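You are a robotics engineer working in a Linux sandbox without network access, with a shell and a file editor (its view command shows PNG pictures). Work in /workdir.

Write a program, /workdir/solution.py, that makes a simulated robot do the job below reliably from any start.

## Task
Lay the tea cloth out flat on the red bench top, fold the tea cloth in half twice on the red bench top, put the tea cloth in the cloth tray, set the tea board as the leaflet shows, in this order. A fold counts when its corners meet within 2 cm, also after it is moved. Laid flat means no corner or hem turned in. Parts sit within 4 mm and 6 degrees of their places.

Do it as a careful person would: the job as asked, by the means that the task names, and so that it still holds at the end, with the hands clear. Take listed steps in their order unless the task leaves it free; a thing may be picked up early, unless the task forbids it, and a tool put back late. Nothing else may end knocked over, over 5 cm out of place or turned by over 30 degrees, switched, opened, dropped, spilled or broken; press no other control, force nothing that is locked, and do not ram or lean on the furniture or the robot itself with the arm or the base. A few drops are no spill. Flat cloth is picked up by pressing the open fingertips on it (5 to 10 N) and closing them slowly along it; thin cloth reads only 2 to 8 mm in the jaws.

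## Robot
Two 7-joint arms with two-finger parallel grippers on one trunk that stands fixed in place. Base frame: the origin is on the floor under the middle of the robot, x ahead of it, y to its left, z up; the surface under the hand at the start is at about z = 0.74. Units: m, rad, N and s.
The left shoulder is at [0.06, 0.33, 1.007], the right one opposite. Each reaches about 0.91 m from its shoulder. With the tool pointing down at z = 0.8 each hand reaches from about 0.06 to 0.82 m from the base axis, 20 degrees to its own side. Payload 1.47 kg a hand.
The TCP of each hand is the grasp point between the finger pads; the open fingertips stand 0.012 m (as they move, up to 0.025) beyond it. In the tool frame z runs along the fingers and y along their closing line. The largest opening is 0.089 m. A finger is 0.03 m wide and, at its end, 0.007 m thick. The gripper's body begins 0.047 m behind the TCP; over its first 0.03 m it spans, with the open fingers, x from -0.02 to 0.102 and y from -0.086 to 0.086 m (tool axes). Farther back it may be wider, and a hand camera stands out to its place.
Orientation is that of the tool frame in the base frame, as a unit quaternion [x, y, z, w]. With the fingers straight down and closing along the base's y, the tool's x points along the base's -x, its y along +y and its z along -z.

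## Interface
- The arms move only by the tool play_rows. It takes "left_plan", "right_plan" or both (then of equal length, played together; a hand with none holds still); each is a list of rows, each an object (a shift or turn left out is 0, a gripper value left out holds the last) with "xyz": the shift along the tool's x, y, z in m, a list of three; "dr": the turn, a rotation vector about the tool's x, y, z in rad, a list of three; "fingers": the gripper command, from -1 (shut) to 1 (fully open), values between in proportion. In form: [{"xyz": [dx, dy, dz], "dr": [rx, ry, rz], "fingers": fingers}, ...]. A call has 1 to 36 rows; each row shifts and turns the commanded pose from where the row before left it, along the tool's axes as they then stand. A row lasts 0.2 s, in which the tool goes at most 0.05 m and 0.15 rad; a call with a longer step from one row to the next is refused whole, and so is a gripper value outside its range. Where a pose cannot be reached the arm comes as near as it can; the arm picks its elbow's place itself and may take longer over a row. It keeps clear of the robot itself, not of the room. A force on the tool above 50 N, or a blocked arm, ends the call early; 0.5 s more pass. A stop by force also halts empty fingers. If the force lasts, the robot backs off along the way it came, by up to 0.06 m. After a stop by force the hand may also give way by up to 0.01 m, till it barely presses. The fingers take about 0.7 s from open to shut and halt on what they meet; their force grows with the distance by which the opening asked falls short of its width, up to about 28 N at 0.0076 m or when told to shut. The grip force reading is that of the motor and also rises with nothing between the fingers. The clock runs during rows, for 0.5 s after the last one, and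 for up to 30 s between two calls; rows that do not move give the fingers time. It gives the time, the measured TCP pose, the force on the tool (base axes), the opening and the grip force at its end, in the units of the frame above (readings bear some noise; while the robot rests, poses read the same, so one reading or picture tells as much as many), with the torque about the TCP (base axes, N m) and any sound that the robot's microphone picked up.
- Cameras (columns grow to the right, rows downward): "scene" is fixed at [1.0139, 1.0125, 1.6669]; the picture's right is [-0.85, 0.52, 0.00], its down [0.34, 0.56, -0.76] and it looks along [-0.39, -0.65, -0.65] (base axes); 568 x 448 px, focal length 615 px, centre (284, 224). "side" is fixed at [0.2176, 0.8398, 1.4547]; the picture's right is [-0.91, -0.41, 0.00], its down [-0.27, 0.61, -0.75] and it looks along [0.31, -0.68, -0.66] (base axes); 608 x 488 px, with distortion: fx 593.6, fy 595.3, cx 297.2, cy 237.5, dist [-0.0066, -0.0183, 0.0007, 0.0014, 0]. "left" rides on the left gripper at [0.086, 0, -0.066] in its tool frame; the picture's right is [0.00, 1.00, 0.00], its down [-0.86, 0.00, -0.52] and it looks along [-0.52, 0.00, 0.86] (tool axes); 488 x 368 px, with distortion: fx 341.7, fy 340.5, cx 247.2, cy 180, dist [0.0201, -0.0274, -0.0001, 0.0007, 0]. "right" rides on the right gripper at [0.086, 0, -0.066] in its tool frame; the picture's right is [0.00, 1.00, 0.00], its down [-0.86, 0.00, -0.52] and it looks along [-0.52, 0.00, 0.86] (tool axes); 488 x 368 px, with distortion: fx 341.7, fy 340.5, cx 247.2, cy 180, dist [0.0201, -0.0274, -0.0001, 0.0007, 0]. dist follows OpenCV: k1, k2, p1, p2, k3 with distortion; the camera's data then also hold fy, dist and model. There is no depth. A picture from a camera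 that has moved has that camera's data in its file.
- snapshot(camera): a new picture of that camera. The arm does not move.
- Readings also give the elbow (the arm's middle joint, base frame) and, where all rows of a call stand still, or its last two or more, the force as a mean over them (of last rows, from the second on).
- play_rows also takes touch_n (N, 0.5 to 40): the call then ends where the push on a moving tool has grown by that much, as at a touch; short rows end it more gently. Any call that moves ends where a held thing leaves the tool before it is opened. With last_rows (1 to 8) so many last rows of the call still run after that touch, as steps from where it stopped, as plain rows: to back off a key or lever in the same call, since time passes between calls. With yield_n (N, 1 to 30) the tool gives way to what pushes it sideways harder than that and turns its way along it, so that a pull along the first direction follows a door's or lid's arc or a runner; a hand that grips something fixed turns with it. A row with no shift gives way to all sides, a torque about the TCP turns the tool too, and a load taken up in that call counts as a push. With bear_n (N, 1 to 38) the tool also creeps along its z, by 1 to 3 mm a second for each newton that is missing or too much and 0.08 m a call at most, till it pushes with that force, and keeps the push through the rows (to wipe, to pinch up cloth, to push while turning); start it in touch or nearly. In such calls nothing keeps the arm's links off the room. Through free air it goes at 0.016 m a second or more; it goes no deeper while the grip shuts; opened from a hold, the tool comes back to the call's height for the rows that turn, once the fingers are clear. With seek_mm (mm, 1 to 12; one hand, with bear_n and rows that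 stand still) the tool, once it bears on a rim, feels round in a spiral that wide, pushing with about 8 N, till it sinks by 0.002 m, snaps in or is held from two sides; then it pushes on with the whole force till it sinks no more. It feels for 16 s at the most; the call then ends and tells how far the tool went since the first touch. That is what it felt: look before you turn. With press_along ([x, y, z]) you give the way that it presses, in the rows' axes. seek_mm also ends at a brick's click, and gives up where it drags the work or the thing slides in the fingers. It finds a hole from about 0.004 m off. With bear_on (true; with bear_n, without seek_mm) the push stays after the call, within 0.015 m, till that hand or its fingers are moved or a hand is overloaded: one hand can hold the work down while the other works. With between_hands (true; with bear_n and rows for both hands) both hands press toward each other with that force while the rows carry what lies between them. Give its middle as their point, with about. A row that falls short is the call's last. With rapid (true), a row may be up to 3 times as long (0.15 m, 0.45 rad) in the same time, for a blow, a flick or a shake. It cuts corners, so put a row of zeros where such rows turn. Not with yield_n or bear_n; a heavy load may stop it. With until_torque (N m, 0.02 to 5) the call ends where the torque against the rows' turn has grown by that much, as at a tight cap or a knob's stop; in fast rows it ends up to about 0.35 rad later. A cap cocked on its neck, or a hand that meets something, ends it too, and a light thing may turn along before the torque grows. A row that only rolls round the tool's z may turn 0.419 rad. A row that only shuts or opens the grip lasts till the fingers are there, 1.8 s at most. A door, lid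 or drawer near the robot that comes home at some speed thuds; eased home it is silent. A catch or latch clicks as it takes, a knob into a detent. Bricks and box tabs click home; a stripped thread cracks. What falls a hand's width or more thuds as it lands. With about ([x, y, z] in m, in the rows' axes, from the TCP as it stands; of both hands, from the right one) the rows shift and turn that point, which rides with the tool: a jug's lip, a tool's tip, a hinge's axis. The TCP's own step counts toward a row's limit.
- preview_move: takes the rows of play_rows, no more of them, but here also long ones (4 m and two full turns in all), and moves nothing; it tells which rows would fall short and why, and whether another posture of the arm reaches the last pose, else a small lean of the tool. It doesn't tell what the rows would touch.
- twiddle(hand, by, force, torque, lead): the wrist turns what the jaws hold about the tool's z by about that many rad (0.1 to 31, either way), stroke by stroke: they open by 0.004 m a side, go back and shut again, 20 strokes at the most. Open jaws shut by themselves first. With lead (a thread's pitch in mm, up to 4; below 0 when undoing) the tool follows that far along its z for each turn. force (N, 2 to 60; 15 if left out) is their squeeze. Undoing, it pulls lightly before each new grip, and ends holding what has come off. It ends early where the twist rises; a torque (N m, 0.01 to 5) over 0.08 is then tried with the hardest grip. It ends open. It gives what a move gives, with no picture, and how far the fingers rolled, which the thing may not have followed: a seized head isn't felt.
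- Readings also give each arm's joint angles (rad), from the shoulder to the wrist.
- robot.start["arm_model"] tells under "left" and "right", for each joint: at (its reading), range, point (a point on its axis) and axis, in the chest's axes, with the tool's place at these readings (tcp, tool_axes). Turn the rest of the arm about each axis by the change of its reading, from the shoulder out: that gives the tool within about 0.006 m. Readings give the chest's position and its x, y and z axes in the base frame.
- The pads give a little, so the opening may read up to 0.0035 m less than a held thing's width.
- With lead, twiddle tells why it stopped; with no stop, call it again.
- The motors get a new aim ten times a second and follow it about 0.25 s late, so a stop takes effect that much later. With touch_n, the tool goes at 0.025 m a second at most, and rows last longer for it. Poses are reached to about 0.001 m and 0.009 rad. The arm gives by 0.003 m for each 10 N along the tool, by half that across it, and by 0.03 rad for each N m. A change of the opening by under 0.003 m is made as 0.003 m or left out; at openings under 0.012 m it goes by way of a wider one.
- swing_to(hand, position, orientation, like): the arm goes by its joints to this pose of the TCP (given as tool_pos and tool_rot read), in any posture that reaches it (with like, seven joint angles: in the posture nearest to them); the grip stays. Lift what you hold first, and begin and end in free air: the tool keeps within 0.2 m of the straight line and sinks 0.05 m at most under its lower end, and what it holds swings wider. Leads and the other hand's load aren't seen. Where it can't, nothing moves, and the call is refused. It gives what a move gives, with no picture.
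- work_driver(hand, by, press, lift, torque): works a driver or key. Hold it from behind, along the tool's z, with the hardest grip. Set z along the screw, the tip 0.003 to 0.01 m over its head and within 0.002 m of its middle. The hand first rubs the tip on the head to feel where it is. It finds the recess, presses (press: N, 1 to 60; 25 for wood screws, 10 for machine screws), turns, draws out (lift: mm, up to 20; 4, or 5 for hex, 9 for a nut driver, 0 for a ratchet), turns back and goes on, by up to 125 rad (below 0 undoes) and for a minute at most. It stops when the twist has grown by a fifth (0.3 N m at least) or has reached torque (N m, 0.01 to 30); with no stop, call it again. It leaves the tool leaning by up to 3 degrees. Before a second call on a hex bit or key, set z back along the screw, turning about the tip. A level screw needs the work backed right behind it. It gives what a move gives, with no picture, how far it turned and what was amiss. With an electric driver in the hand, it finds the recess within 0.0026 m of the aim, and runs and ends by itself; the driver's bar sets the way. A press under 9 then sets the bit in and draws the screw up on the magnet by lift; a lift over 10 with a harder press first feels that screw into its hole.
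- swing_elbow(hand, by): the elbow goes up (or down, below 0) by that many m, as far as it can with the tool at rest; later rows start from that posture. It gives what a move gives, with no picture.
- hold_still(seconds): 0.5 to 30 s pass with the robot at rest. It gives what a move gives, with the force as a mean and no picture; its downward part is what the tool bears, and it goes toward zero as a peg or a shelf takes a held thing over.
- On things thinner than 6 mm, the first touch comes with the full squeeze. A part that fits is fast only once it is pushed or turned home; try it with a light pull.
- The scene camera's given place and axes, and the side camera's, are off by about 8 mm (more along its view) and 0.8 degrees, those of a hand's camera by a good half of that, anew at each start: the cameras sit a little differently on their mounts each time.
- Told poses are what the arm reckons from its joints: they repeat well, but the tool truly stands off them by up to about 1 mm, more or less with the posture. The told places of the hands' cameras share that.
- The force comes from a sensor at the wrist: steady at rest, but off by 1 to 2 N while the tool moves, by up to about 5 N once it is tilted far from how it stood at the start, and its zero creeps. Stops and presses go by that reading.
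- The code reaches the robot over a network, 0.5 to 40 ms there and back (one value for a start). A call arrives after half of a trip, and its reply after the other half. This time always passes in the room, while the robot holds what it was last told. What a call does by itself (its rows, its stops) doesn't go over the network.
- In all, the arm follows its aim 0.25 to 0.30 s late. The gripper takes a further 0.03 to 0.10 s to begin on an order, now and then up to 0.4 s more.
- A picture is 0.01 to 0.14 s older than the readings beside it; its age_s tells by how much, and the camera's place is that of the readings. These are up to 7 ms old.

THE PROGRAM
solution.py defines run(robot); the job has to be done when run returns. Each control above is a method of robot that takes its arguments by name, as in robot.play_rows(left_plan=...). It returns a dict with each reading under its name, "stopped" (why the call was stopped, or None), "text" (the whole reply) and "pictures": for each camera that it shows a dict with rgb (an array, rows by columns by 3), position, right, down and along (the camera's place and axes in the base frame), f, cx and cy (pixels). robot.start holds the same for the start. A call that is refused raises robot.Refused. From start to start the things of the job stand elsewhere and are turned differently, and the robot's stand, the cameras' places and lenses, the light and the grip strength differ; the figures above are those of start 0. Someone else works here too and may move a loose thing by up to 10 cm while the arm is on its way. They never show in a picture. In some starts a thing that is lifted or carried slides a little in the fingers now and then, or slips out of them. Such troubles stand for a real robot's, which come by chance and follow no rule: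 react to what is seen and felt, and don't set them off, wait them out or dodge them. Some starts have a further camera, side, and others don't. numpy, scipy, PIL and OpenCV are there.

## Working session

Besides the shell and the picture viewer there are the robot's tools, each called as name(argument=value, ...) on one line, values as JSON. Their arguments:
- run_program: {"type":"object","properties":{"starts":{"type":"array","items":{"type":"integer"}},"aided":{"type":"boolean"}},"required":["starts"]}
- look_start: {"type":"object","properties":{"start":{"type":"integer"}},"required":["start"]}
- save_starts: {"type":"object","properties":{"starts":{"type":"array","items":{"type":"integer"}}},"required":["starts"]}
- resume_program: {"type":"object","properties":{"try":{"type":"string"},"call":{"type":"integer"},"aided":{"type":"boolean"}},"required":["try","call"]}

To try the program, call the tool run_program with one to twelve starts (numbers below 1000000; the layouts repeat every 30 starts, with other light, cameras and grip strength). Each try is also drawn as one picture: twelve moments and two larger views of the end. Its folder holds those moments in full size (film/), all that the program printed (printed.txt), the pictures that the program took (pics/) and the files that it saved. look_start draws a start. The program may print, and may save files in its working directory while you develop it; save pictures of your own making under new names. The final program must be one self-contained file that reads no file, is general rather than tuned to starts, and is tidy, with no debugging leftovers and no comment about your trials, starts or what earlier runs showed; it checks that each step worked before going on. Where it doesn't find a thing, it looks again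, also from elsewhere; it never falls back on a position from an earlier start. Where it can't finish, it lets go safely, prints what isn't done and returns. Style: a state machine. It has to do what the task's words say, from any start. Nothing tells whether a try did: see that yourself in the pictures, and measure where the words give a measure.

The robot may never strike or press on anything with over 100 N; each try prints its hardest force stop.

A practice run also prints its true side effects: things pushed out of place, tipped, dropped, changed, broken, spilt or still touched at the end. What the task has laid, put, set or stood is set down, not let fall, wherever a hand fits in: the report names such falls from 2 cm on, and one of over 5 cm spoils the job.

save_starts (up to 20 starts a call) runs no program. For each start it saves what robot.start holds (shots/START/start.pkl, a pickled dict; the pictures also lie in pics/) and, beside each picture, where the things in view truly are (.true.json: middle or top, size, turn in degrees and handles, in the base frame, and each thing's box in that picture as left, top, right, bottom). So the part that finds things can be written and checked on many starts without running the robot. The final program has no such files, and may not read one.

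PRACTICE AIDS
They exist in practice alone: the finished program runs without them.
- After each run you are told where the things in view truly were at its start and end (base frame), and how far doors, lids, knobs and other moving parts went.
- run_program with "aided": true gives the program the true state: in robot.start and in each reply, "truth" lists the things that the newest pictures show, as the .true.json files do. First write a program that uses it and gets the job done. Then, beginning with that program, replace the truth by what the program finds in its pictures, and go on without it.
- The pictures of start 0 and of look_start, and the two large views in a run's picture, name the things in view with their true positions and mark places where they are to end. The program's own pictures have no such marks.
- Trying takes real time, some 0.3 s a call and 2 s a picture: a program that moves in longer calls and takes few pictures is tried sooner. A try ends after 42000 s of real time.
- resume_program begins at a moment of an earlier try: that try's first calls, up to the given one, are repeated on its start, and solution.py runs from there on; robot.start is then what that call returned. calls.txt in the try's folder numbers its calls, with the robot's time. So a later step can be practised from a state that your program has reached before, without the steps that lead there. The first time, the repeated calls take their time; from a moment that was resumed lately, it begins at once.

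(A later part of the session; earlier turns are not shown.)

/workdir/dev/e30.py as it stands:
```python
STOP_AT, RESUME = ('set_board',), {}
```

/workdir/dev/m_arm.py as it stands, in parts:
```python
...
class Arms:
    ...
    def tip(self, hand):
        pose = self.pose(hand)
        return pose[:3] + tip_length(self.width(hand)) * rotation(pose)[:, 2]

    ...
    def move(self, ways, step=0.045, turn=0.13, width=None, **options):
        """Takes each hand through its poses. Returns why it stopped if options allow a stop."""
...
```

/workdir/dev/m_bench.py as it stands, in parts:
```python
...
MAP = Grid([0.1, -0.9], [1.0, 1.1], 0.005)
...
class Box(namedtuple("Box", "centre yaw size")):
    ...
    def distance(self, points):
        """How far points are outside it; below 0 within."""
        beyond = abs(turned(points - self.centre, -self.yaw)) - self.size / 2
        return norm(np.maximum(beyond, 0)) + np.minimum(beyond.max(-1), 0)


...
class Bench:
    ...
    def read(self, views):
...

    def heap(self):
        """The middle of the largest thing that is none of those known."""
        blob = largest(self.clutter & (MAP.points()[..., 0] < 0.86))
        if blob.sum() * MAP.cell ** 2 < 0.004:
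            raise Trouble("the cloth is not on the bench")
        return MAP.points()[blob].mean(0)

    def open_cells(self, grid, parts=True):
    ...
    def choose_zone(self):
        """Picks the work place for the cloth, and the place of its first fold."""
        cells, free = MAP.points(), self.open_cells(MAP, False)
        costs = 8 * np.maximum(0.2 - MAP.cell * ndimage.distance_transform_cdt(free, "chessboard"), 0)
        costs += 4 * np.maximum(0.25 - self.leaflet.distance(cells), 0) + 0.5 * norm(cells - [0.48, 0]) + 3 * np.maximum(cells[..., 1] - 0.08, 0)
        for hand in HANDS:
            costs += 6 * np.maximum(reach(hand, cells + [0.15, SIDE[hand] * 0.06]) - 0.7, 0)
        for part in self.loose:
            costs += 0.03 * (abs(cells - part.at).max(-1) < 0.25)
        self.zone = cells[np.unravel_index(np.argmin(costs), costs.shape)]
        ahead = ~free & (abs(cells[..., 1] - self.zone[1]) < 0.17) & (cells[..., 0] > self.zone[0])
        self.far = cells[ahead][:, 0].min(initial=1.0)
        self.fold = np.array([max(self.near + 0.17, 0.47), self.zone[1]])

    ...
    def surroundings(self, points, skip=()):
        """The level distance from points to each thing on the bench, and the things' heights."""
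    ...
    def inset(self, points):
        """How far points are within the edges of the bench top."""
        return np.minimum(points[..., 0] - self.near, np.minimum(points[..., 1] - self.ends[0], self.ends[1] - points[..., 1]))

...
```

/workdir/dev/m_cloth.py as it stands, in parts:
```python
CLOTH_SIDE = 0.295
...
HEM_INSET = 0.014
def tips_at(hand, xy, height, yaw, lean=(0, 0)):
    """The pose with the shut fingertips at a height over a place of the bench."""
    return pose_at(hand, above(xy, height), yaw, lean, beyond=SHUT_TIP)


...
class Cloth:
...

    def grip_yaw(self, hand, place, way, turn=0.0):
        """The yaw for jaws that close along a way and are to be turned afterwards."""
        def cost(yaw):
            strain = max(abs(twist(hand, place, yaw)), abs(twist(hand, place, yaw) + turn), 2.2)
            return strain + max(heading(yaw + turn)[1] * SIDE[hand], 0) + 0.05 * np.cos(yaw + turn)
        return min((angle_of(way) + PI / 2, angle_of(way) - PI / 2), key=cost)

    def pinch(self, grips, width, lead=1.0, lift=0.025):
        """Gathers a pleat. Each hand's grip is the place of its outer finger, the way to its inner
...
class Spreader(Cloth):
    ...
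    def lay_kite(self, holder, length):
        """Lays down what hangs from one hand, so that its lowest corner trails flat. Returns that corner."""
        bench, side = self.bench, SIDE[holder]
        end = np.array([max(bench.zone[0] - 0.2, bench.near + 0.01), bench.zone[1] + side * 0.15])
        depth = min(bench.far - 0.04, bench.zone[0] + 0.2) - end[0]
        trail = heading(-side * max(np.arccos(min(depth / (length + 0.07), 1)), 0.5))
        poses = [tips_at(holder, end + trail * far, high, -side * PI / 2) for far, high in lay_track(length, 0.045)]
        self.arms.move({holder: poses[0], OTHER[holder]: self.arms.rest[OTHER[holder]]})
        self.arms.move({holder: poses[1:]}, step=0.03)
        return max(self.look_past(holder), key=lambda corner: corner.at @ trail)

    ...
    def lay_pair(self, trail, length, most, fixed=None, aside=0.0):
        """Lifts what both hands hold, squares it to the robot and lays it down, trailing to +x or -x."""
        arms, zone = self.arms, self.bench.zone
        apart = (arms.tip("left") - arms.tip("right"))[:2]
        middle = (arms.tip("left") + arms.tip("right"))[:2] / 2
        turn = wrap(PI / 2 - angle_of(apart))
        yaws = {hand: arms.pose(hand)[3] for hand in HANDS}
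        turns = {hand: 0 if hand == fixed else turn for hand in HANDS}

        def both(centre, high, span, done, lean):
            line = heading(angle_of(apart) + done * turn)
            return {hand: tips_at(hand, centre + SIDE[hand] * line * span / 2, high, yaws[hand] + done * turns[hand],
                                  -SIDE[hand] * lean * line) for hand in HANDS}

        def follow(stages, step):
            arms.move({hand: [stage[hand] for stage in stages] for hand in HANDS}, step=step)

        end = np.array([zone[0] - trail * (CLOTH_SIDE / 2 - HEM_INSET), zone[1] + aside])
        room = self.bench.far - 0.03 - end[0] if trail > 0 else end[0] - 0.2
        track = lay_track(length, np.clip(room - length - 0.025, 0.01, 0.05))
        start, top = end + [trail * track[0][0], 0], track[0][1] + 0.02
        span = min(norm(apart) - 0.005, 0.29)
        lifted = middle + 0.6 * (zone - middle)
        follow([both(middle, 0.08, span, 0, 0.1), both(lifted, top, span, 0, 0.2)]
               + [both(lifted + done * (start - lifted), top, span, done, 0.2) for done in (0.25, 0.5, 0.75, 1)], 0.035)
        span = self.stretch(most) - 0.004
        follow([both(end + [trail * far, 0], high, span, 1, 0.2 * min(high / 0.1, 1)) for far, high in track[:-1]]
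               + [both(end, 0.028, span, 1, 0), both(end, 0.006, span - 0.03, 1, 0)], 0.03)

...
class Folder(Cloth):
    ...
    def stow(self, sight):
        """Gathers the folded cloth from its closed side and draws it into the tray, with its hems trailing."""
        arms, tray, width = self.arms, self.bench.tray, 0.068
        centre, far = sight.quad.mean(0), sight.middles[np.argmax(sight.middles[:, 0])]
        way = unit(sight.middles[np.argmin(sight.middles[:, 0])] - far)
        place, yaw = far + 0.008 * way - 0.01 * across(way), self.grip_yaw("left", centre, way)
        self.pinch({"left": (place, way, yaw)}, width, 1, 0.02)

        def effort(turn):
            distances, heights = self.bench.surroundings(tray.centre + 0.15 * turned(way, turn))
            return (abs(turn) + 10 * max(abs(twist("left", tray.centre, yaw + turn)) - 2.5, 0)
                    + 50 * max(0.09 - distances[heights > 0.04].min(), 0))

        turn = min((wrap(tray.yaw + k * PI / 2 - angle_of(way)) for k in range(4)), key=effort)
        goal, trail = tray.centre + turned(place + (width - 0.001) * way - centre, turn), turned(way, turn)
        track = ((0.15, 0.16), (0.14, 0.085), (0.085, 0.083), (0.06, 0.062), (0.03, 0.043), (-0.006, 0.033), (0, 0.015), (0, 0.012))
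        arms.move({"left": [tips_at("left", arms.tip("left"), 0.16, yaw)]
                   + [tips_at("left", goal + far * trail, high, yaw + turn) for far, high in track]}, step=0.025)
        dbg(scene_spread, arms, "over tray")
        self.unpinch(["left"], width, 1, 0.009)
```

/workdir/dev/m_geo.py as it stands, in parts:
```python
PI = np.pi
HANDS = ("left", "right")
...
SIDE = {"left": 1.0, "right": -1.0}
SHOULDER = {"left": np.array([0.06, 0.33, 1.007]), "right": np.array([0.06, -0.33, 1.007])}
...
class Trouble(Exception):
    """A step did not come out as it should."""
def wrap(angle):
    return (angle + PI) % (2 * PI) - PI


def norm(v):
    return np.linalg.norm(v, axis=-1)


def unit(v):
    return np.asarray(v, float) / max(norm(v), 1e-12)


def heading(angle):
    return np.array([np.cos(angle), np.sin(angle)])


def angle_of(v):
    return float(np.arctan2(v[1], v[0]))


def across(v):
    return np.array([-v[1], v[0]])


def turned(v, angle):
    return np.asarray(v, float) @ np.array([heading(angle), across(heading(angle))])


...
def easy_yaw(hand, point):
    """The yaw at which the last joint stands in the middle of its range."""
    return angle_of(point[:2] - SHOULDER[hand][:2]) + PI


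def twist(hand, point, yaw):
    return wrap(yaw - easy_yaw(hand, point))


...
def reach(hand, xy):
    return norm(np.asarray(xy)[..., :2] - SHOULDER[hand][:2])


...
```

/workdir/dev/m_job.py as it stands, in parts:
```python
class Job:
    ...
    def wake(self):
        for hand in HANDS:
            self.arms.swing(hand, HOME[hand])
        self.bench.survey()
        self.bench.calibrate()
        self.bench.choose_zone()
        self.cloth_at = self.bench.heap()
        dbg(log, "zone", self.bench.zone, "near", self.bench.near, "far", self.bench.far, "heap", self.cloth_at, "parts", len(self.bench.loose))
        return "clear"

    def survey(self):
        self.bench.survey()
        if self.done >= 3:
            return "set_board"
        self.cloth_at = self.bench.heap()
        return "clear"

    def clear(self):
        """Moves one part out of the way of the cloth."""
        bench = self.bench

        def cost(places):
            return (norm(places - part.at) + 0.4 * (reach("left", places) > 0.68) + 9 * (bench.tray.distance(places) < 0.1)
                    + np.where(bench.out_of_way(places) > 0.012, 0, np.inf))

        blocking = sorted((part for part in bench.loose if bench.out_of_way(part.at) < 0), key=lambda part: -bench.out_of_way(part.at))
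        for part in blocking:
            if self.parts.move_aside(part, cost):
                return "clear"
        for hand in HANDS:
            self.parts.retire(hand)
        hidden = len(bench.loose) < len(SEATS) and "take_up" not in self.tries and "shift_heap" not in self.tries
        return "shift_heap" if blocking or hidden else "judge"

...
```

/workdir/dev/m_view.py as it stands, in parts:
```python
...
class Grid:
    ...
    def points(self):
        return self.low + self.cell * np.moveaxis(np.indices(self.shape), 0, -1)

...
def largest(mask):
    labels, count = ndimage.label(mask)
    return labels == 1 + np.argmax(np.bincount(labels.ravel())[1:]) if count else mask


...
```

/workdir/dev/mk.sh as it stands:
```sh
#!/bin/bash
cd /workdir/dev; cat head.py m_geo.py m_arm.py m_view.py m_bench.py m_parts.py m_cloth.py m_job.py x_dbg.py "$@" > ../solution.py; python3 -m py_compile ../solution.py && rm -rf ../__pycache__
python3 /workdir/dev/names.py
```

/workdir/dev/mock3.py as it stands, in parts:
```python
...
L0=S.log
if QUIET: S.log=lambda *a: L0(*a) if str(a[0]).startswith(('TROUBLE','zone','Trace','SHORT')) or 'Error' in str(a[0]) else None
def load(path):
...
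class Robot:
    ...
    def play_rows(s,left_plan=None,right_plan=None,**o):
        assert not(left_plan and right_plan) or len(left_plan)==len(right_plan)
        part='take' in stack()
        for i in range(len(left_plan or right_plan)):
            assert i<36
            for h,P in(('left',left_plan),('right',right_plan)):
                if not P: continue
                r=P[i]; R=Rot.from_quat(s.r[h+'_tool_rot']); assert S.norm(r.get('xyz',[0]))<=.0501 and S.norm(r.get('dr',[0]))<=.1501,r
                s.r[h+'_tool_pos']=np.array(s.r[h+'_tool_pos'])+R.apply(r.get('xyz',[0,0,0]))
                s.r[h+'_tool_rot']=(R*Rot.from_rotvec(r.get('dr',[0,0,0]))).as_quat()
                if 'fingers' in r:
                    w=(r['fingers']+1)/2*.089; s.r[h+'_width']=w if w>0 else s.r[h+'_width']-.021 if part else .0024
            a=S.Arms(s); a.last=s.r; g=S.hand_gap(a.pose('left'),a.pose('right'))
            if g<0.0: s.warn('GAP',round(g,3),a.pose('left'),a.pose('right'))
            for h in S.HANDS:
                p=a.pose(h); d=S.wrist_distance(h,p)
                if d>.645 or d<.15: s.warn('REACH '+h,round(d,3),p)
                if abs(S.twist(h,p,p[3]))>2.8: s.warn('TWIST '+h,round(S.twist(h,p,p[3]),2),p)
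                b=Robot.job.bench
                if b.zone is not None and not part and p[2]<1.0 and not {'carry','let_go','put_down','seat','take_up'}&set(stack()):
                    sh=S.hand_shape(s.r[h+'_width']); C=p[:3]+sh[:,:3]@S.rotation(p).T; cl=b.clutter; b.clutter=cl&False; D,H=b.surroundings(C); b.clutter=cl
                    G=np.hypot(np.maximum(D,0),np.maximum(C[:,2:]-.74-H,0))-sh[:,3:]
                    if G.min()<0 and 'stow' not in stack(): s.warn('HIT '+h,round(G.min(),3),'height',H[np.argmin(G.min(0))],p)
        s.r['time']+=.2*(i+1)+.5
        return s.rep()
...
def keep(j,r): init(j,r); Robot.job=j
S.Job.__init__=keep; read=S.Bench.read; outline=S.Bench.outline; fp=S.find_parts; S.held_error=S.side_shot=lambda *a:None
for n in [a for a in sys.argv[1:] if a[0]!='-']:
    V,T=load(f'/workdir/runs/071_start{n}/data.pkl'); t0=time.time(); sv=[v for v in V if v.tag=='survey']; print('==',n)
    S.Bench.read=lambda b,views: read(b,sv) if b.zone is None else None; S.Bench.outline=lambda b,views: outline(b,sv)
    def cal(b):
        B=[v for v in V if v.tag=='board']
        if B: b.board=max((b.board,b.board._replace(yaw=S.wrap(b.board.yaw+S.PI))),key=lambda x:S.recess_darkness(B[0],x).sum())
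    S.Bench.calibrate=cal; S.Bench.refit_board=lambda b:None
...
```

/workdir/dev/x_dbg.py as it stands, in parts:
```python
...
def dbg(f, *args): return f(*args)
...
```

```bash
cd /workdir && python3 - <<'P'
s=open('dev/m_bench.py').read()
s=s.replace('''        costs += 4 * np.maximum(0.25 - self.leaflet.distance(cells), 0) + 0.5 * norm(cells - [0.48, 0]) + 3 * np.maximum(cells[..., 1] - 0.08, 0)
        for hand in HANDS:
            costs += 6 * np.maximum(reach(hand, cells + [0.15, SIDE[hand] * 0.06]) - 0.7, 0)''','''        costs += 3 * np.maximum(0.24 - self.leaflet.distance(cells), 0) + norm((cells - [0.48, 0]) * [0.6, 1])
        costs += 3 * np.maximum(cells[..., 1] - 0.08, 0)
        for hand in HANDS:
            costs += 4 * np.maximum(reach(hand, cells + [0.15, SIDE[hand] * 0.06]) - 0.71, 0)''')
s=s.replace("< 0.17) & (cells[..., 0] > self.zone[0])","< 0.16) & (cells[..., 0] > self.zone[0])")
s=s.replace("max(self.near + 0.17, 0.47), self.zone[1]","max(self.near + 0.16, min(self.far - 0.2, 0.47)), self.zone[1]")
open('dev/m_bench.py','w').write(s)
s=open('dev/m_cloth.py').read()
s=s.replace('''    def grip_yaw(self, hand, place, way, turn=0.0):
        """The yaw for jaws that close along a way and are to be turned afterwards."""
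        def cost(yaw):
            strain = max(abs(twist(hand, place, yaw)), abs(twist(hand, place, yaw) + turn), 2.2)
            return strain + max(heading(yaw + turn)[1] * SIDE[hand], 0) + 0.05 * np.cos(yaw + turn)
''','''    def grip_yaw(self, hand, place, way, turn=None):
        """The yaw for jaws that close along a way; with a turn, they are to lay out the cloth afterwards."""
        ends = [] if turn is None else [self.bench.zone + [x, SIDE[hand] * 0.15] for x in (-0.15, 0.15)]
        changes = np.array([0] + [turn + easy_yaw(hand, place) - easy_yaw(hand, end) for end in ends])

        def cost(yaw):
            strain = abs(twist(hand, place, yaw) + changes).max()
            facing = heading(yaw + (turn or 0))
            return max(strain, 2.2) + 10 * max(strain - 2.8, 0) + max(facing[1] * SIDE[hand], 0) + 0.05 * facing[0]
''')
s=s.replace('''        depth = min(bench.far - 0.04''','''        while reach(holder, end) < 0.27:
            end[0] += 0.005
        depth = min(bench.far - 0.04''')
a=s.index("        place, yaw = far + 0.008"); b=s.index("        dbg(scene_spread")
s=s[:a]+'''        place = far + 0.008 * way - 0.01 * across(way)

        def effort(option):
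            yaw, turn = option
            trail = turned(way, turn)
            distances, heights = self.bench.surroundings(tray.centre + 0.15 * trail)
            first = twist("left", centre, yaw)
            last = first + turn + easy_yaw("left", centre) - easy_yaw("left", tray.centre)
            return (0.3 * abs(turn) + 0.1 * heading(yaw)[1] + 10 * max(abs(first) - 2.4, abs(last) - 2.4, 0)
                    + 10 * abs(tips_at("left", tray.centre + 0.04 * unit(tray.centre - SHOULDER["left"][:2]), 0, yaw)[4:] @ trail)
                    + 50 * max(0.09 - distances[heights > 0.04].min(), 0) + 5 * max(reach("left", tray.centre + 0.15 * trail) - 0.72, 0)
                    + 20 * max(0.08 - self.bench.inset(tray.centre + 0.15 * trail), 0))

        yaw, turn = min(((angle_of(way) + side * PI / 2, wrap(tray.yaw + k * PI / 2 - angle_of(way))) for side in (-1, 1) for k in range(4)), key=effort)
        self.pinch({"left": (place, way, yaw)}, width, 1, 0.02)
        goal, trail = tray.centre + turned(place + (width - 0.001) * way - centre, turn), turned(way, turn)
        lean = tips_at("left", goal - 0.04 * trail, 0, yaw + turn)[4:]
        dbg(log, "stow yaw %.2f turn %.2f" % (yaw, turn), "lean", lean, "trail", trail)
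        track = ((0.15, 0.16), (0.14, 0.085), (0.085, 0.083), (0.06, 0.062), (0.03, 0.043), (-0.006, 0.033), (0, 0.015), (0, 0.012))
        arms.move({"left": [tips_at("left", arms.tip("left"), 0.16, yaw)]
                   + [tips_at("left", goal + far * trail, high, yaw + turn, lean) for far, high in track]}, step=0.025)
'''+s[b:]
open('dev/m_cloth.py','w').write(s)
s=open('dev/mock3.py').read()
s=s.replace("('TROUBLE','zone',","('TROUBLE','stow','zone',").replace("d>.645 or","d>.655 or").replace("S.held_error=S.side_shot","S.tip_from_views=lambda V,c: np.array([.01,0,-.25 if Robot.job.tries['hang']<2 else -.39]); S.held_error=S.side_shot")
open('dev/mock3.py','w').write(s)
P
dev/mk.sh e30.py; python3 dev/mock3.py -q 107 120 121 123 125 131 135 138 139 146 147 149 2>&1 | cut -c1-130 | grep -v "^1[0-9][0-9] calls" | tail -70
```

```text
== 107
zone [.525 .   ] near .325 far .76 heap [ .647 -.045] parts 8
stow yaw 4.71 turn -1.17 lean [. .] trail [-.391  .921]
== 120
zone [.525 .   ] near .325 far .82 heap [.627 .029] parts 8
stow yaw 4.71 turn .23 lean [. .] trail [-.974 -.225]
== 121
zone [.48 .  ] near .275 far .8 heap [.568 .217] parts 8
   HIT left slide_jaws -0.001 height 0.017 [ 0.365  0.206  0.766 -0.93   0.    -0.   ]
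stow yaw 4.71 turn -.09 lean [. .] trail [-.996  .087]
== 123
zone [ .47  -.195] near .27 far 1.0 heap [.574 .27 ] parts 8
   HIT left follow -0.001 height 0.135 [ 0.59  -0.076  0.802 -2.369  0.    -0.046]
   HIT left pull_apart -0.001 height 0.0675 [ 0.574 -0.058  0.756 -2.22   0.     0.   ]
stow yaw 4.71 turn -1.38 lean [.028 .01 ] trail [-.191  .982]
== 125
zone [.48 .  ] near .275 far .765 heap [.583 .281] parts 8
stow yaw 4.71 turn .16 lean [. .] trail [-.988 -.156]
== 131
zone [ .535 -.05 ] near .335 far .815 heap [.65  .243] parts 7
   HIT left slide_jaws -0.001 height 0.017 [ 0.422  0.158  0.766  2.2   -0.    -0.   ]
stow yaw 4.71 turn -.44 lean [.197 .032] trail [-.906  .423]
== 135
zone [.385 .04 ] near .17 far .61 heap [.478 .199] parts 8
   REACH left follow 0.136 [0.252 0.248 0.792 2.14  0.    0.   ]
   REACH left unpinch 0.139 [0.252 0.233 0.766 2.14  0.    0.   ]
   REACH left slide_jaws 0.139 [0.252 0.233 0.766 2.14  0.    0.   ]
   HIT left pinch -0.001 height 0.0675 [ 0.519  0.149  0.754 -3.142  0.    -0.   ]
   HIT left slide_jaws -0.001 height 0.0675 [ 0.519  0.149  0.754 -3.142  0.    -0.   ]
stow yaw 4.71 turn -.09 lean [. .] trail [-.996  .087]
== 138
zone [ .57 -.08] near .375 far .845 heap [ .673 -.1  ] parts 8
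   REACH left lay_kite 0.655 [ 0.718 -0.152  1.177 -2.195  0.636 -0.462]
   HIT left follow -0.005 height 0.035 [ 0.704  0.118  0.792 -1.571 -0.     0.   ]
stow yaw 4.71 turn .02 lean [. .] trail [-1.    -.017]
== 139
zone [.53 .  ] near .33 far .89 heap [.52  .277] parts 8
stow yaw 4.71 turn -.44 lean [.309 .142] trail [-.906  .423]
== 146
zone [ .48  -.085] near .275 far .725 heap [.516 .021] parts 8
   HIT left follow -0.003 height 0.022 [ 0.347  0.108  0.77   2.14  -0.    -0.   ]
   HIT left unpinch -0.005 height 0.022 [ 0.347  0.108  0.766  2.14  -0.    -0.   ]
   HIT left slide_jaws -0.005 height 0.022 [ 0.347  0.108  0.766  2.14  -0.    -0.   ]
stow yaw 4.71 turn -.02 lean [. .] trail [-1.     .017]
== 147
zone [ .425 -.015] near .225 far .64 heap [.533 .27 ] parts 8
   HIT left slide_jaws -0.001 height 0.038 [ 0.308  0.188  0.766  2.102  0.    -0.   ]
   HIT left unpinch -0.001 height 0.038 [ 0.316  0.192  0.78   2.102  0.    -0.   ]
   HIT left pinch -0.001 height 0.0675 [ 0.559  0.094  0.754 -3.142  0.     0.   ]
stow yaw 4.71 turn -.09 lean [. .] trail [-.996  .087]
== 149
zone [ .48 -.12] near .27 far .79 heap [ .505 -.145] parts 8
stow yaw 4.71 turn -1.76 lean [. .] trail [.191 .982]
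```

```bash
cd /workdir && python3 - <<'P'
s=open('dev/m_bench.py').read()
s=s.replace('''    def heap(self):
        """The middle of the largest thing that is none of those known."""
        blob = largest(self.clutter & (MAP.points()[..., 0] < 0.86))
        if blob.sum() * MAP.cell ** 2 < 0.004:
            raise Trouble("the cloth is not on the bench")
        return MAP.points()[blob].mean(0)
''','''    def heap(self):
        """The cells of the largest thing that is none of those known."""
        blob = largest(self.clutter & (MAP.points()[..., 0] < 0.86))
        if blob.sum() * MAP.cell ** 2 < 0.004:
            raise Trouble("the cloth is not on the bench")
        return blob
''')
open('dev/m_bench.py','w').write(s)
s=open('dev/m_job.py').read()
s=s.replace("        self.cloth_at = self.bench.heap()\n","")
s=s.replace('"heap", self.cloth_at, ','')
s=s.replace('''        hidden = len''','''        self.cloth_at = MAP.points()[bench.heap()].mean(0)
        bench.clutter &= ~bench.heap()
        hidden = len''')
s=s.replace('''        if self.done >= 3:
            return "set_board"
        return "clear"''','''        return "set_board" if self.done >= 3 else "clear"''')
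open('dev/m_job.py','w').write(s)
s=open('dev/m_cloth.py').read()
s=s.replace('''        end = np.array([zone[0] - trail * (CLOTH_SIDE / 2 - HEM_INSET), zone[1] + aside])
''','''        def crowding(end):
            places = [end + [0, SIDE[hand] * (most - 0.04 + 0.1 * (hand != fixed)) / 2] for hand in HANDS]
            return max(0.025 - self.bench.surroundings(places)[0].min(), 0)

        x = max(zone[0] - trail * (CLOTH_SIDE / 2 - HEM_INSET), 0.28)
        end = min((np.array([x, zone[1] + aside + shift]) for shift in (0, 0.02, -0.02, 0.04, -0.04, 0.06, -0.06)), key=crowding)
''')
open('dev/m_cloth.py','w').write(s)
s=open('dev/mock3.py').read()
s=s.replace("if b.zone is None else None;","if b.zone is None else setattr(b,'clutter',Robot.clutter.copy());").replace("        B=[v for v in V if v.tag=='board']\n","        B=[v for v in V if v.tag=='board']; Robot.clutter=b.clutter.copy()\n")
open('dev/mock3.py','w').write(s)
P
dev/mk.sh e30.py; python3 dev/mock3.py -q 107 120 121 123 125 131 135 138 139 146 147 149 2>&1 | cut -c1-130 | grep -v "^1[0-9][0-9] calls\|^zone" | tail -70
```

```text
== 107
stow yaw 4.71 turn -1.17 lean [. .] trail [-.391  .921]
== 120
stow yaw 4.71 turn .23 lean [. .] trail [-.974 -.225]
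== 121
stow yaw 4.71 turn -.09 lean [. .] trail [-.996  .087]
== 123
   HIT left pull_apart -0.001 height 0.0675 [ 0.574 -0.058  0.756 -2.22   0.     0.   ]
stow yaw 4.71 turn -1.38 lean [.028 .01 ] trail [-.191  .982]
== 125
stow yaw 4.71 turn .16 lean [. .] trail [-.988 -.156]
== 131
   HIT left slide_jaws -0.001 height 0.017 [ 0.422  0.158  0.766  2.2   -0.    -0.   ]
stow yaw 1.57 turn 1.13 lean [.117 .027] trail [-.423 -.906]
== 135
   HIT left pinch -0.001 height 0.0675 [ 0.519  0.149  0.754 -3.142  0.    -0.   ]
   HIT left slide_jaws -0.001 height 0.0675 [ 0.519  0.149  0.754 -3.142  0.    -0.   ]
stow yaw 4.71 turn -.09 lean [. .] trail [-.996  .087]
== 138
   REACH left lay_kite 0.655 [ 0.718 -0.152  1.177 -2.195  0.636 -0.462]
stow yaw 4.71 turn .02 lean [. .] trail [-1.    -.017]
== 139
stow yaw 4.71 turn -.44 lean [.309 .142] trail [-.906  .423]
== 146
stow yaw 4.71 turn -.02 lean [. .] trail [-1.     .017]
== 147
   HIT left pinch -0.001 height 0.0675 [ 0.559  0.094  0.754 -3.142  0.    -0.   ]
   HIT left slide_jaws -0.001 height 0.0675 [ 0.559  0.094  0.754 -3.142  0.    -0.   ]
stow yaw 4.71 turn -.09 lean [. .] trail [-.996  .087]
== 149
stow yaw 4.71 turn -1.76 lean [. .] trail [.191 .982]
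```

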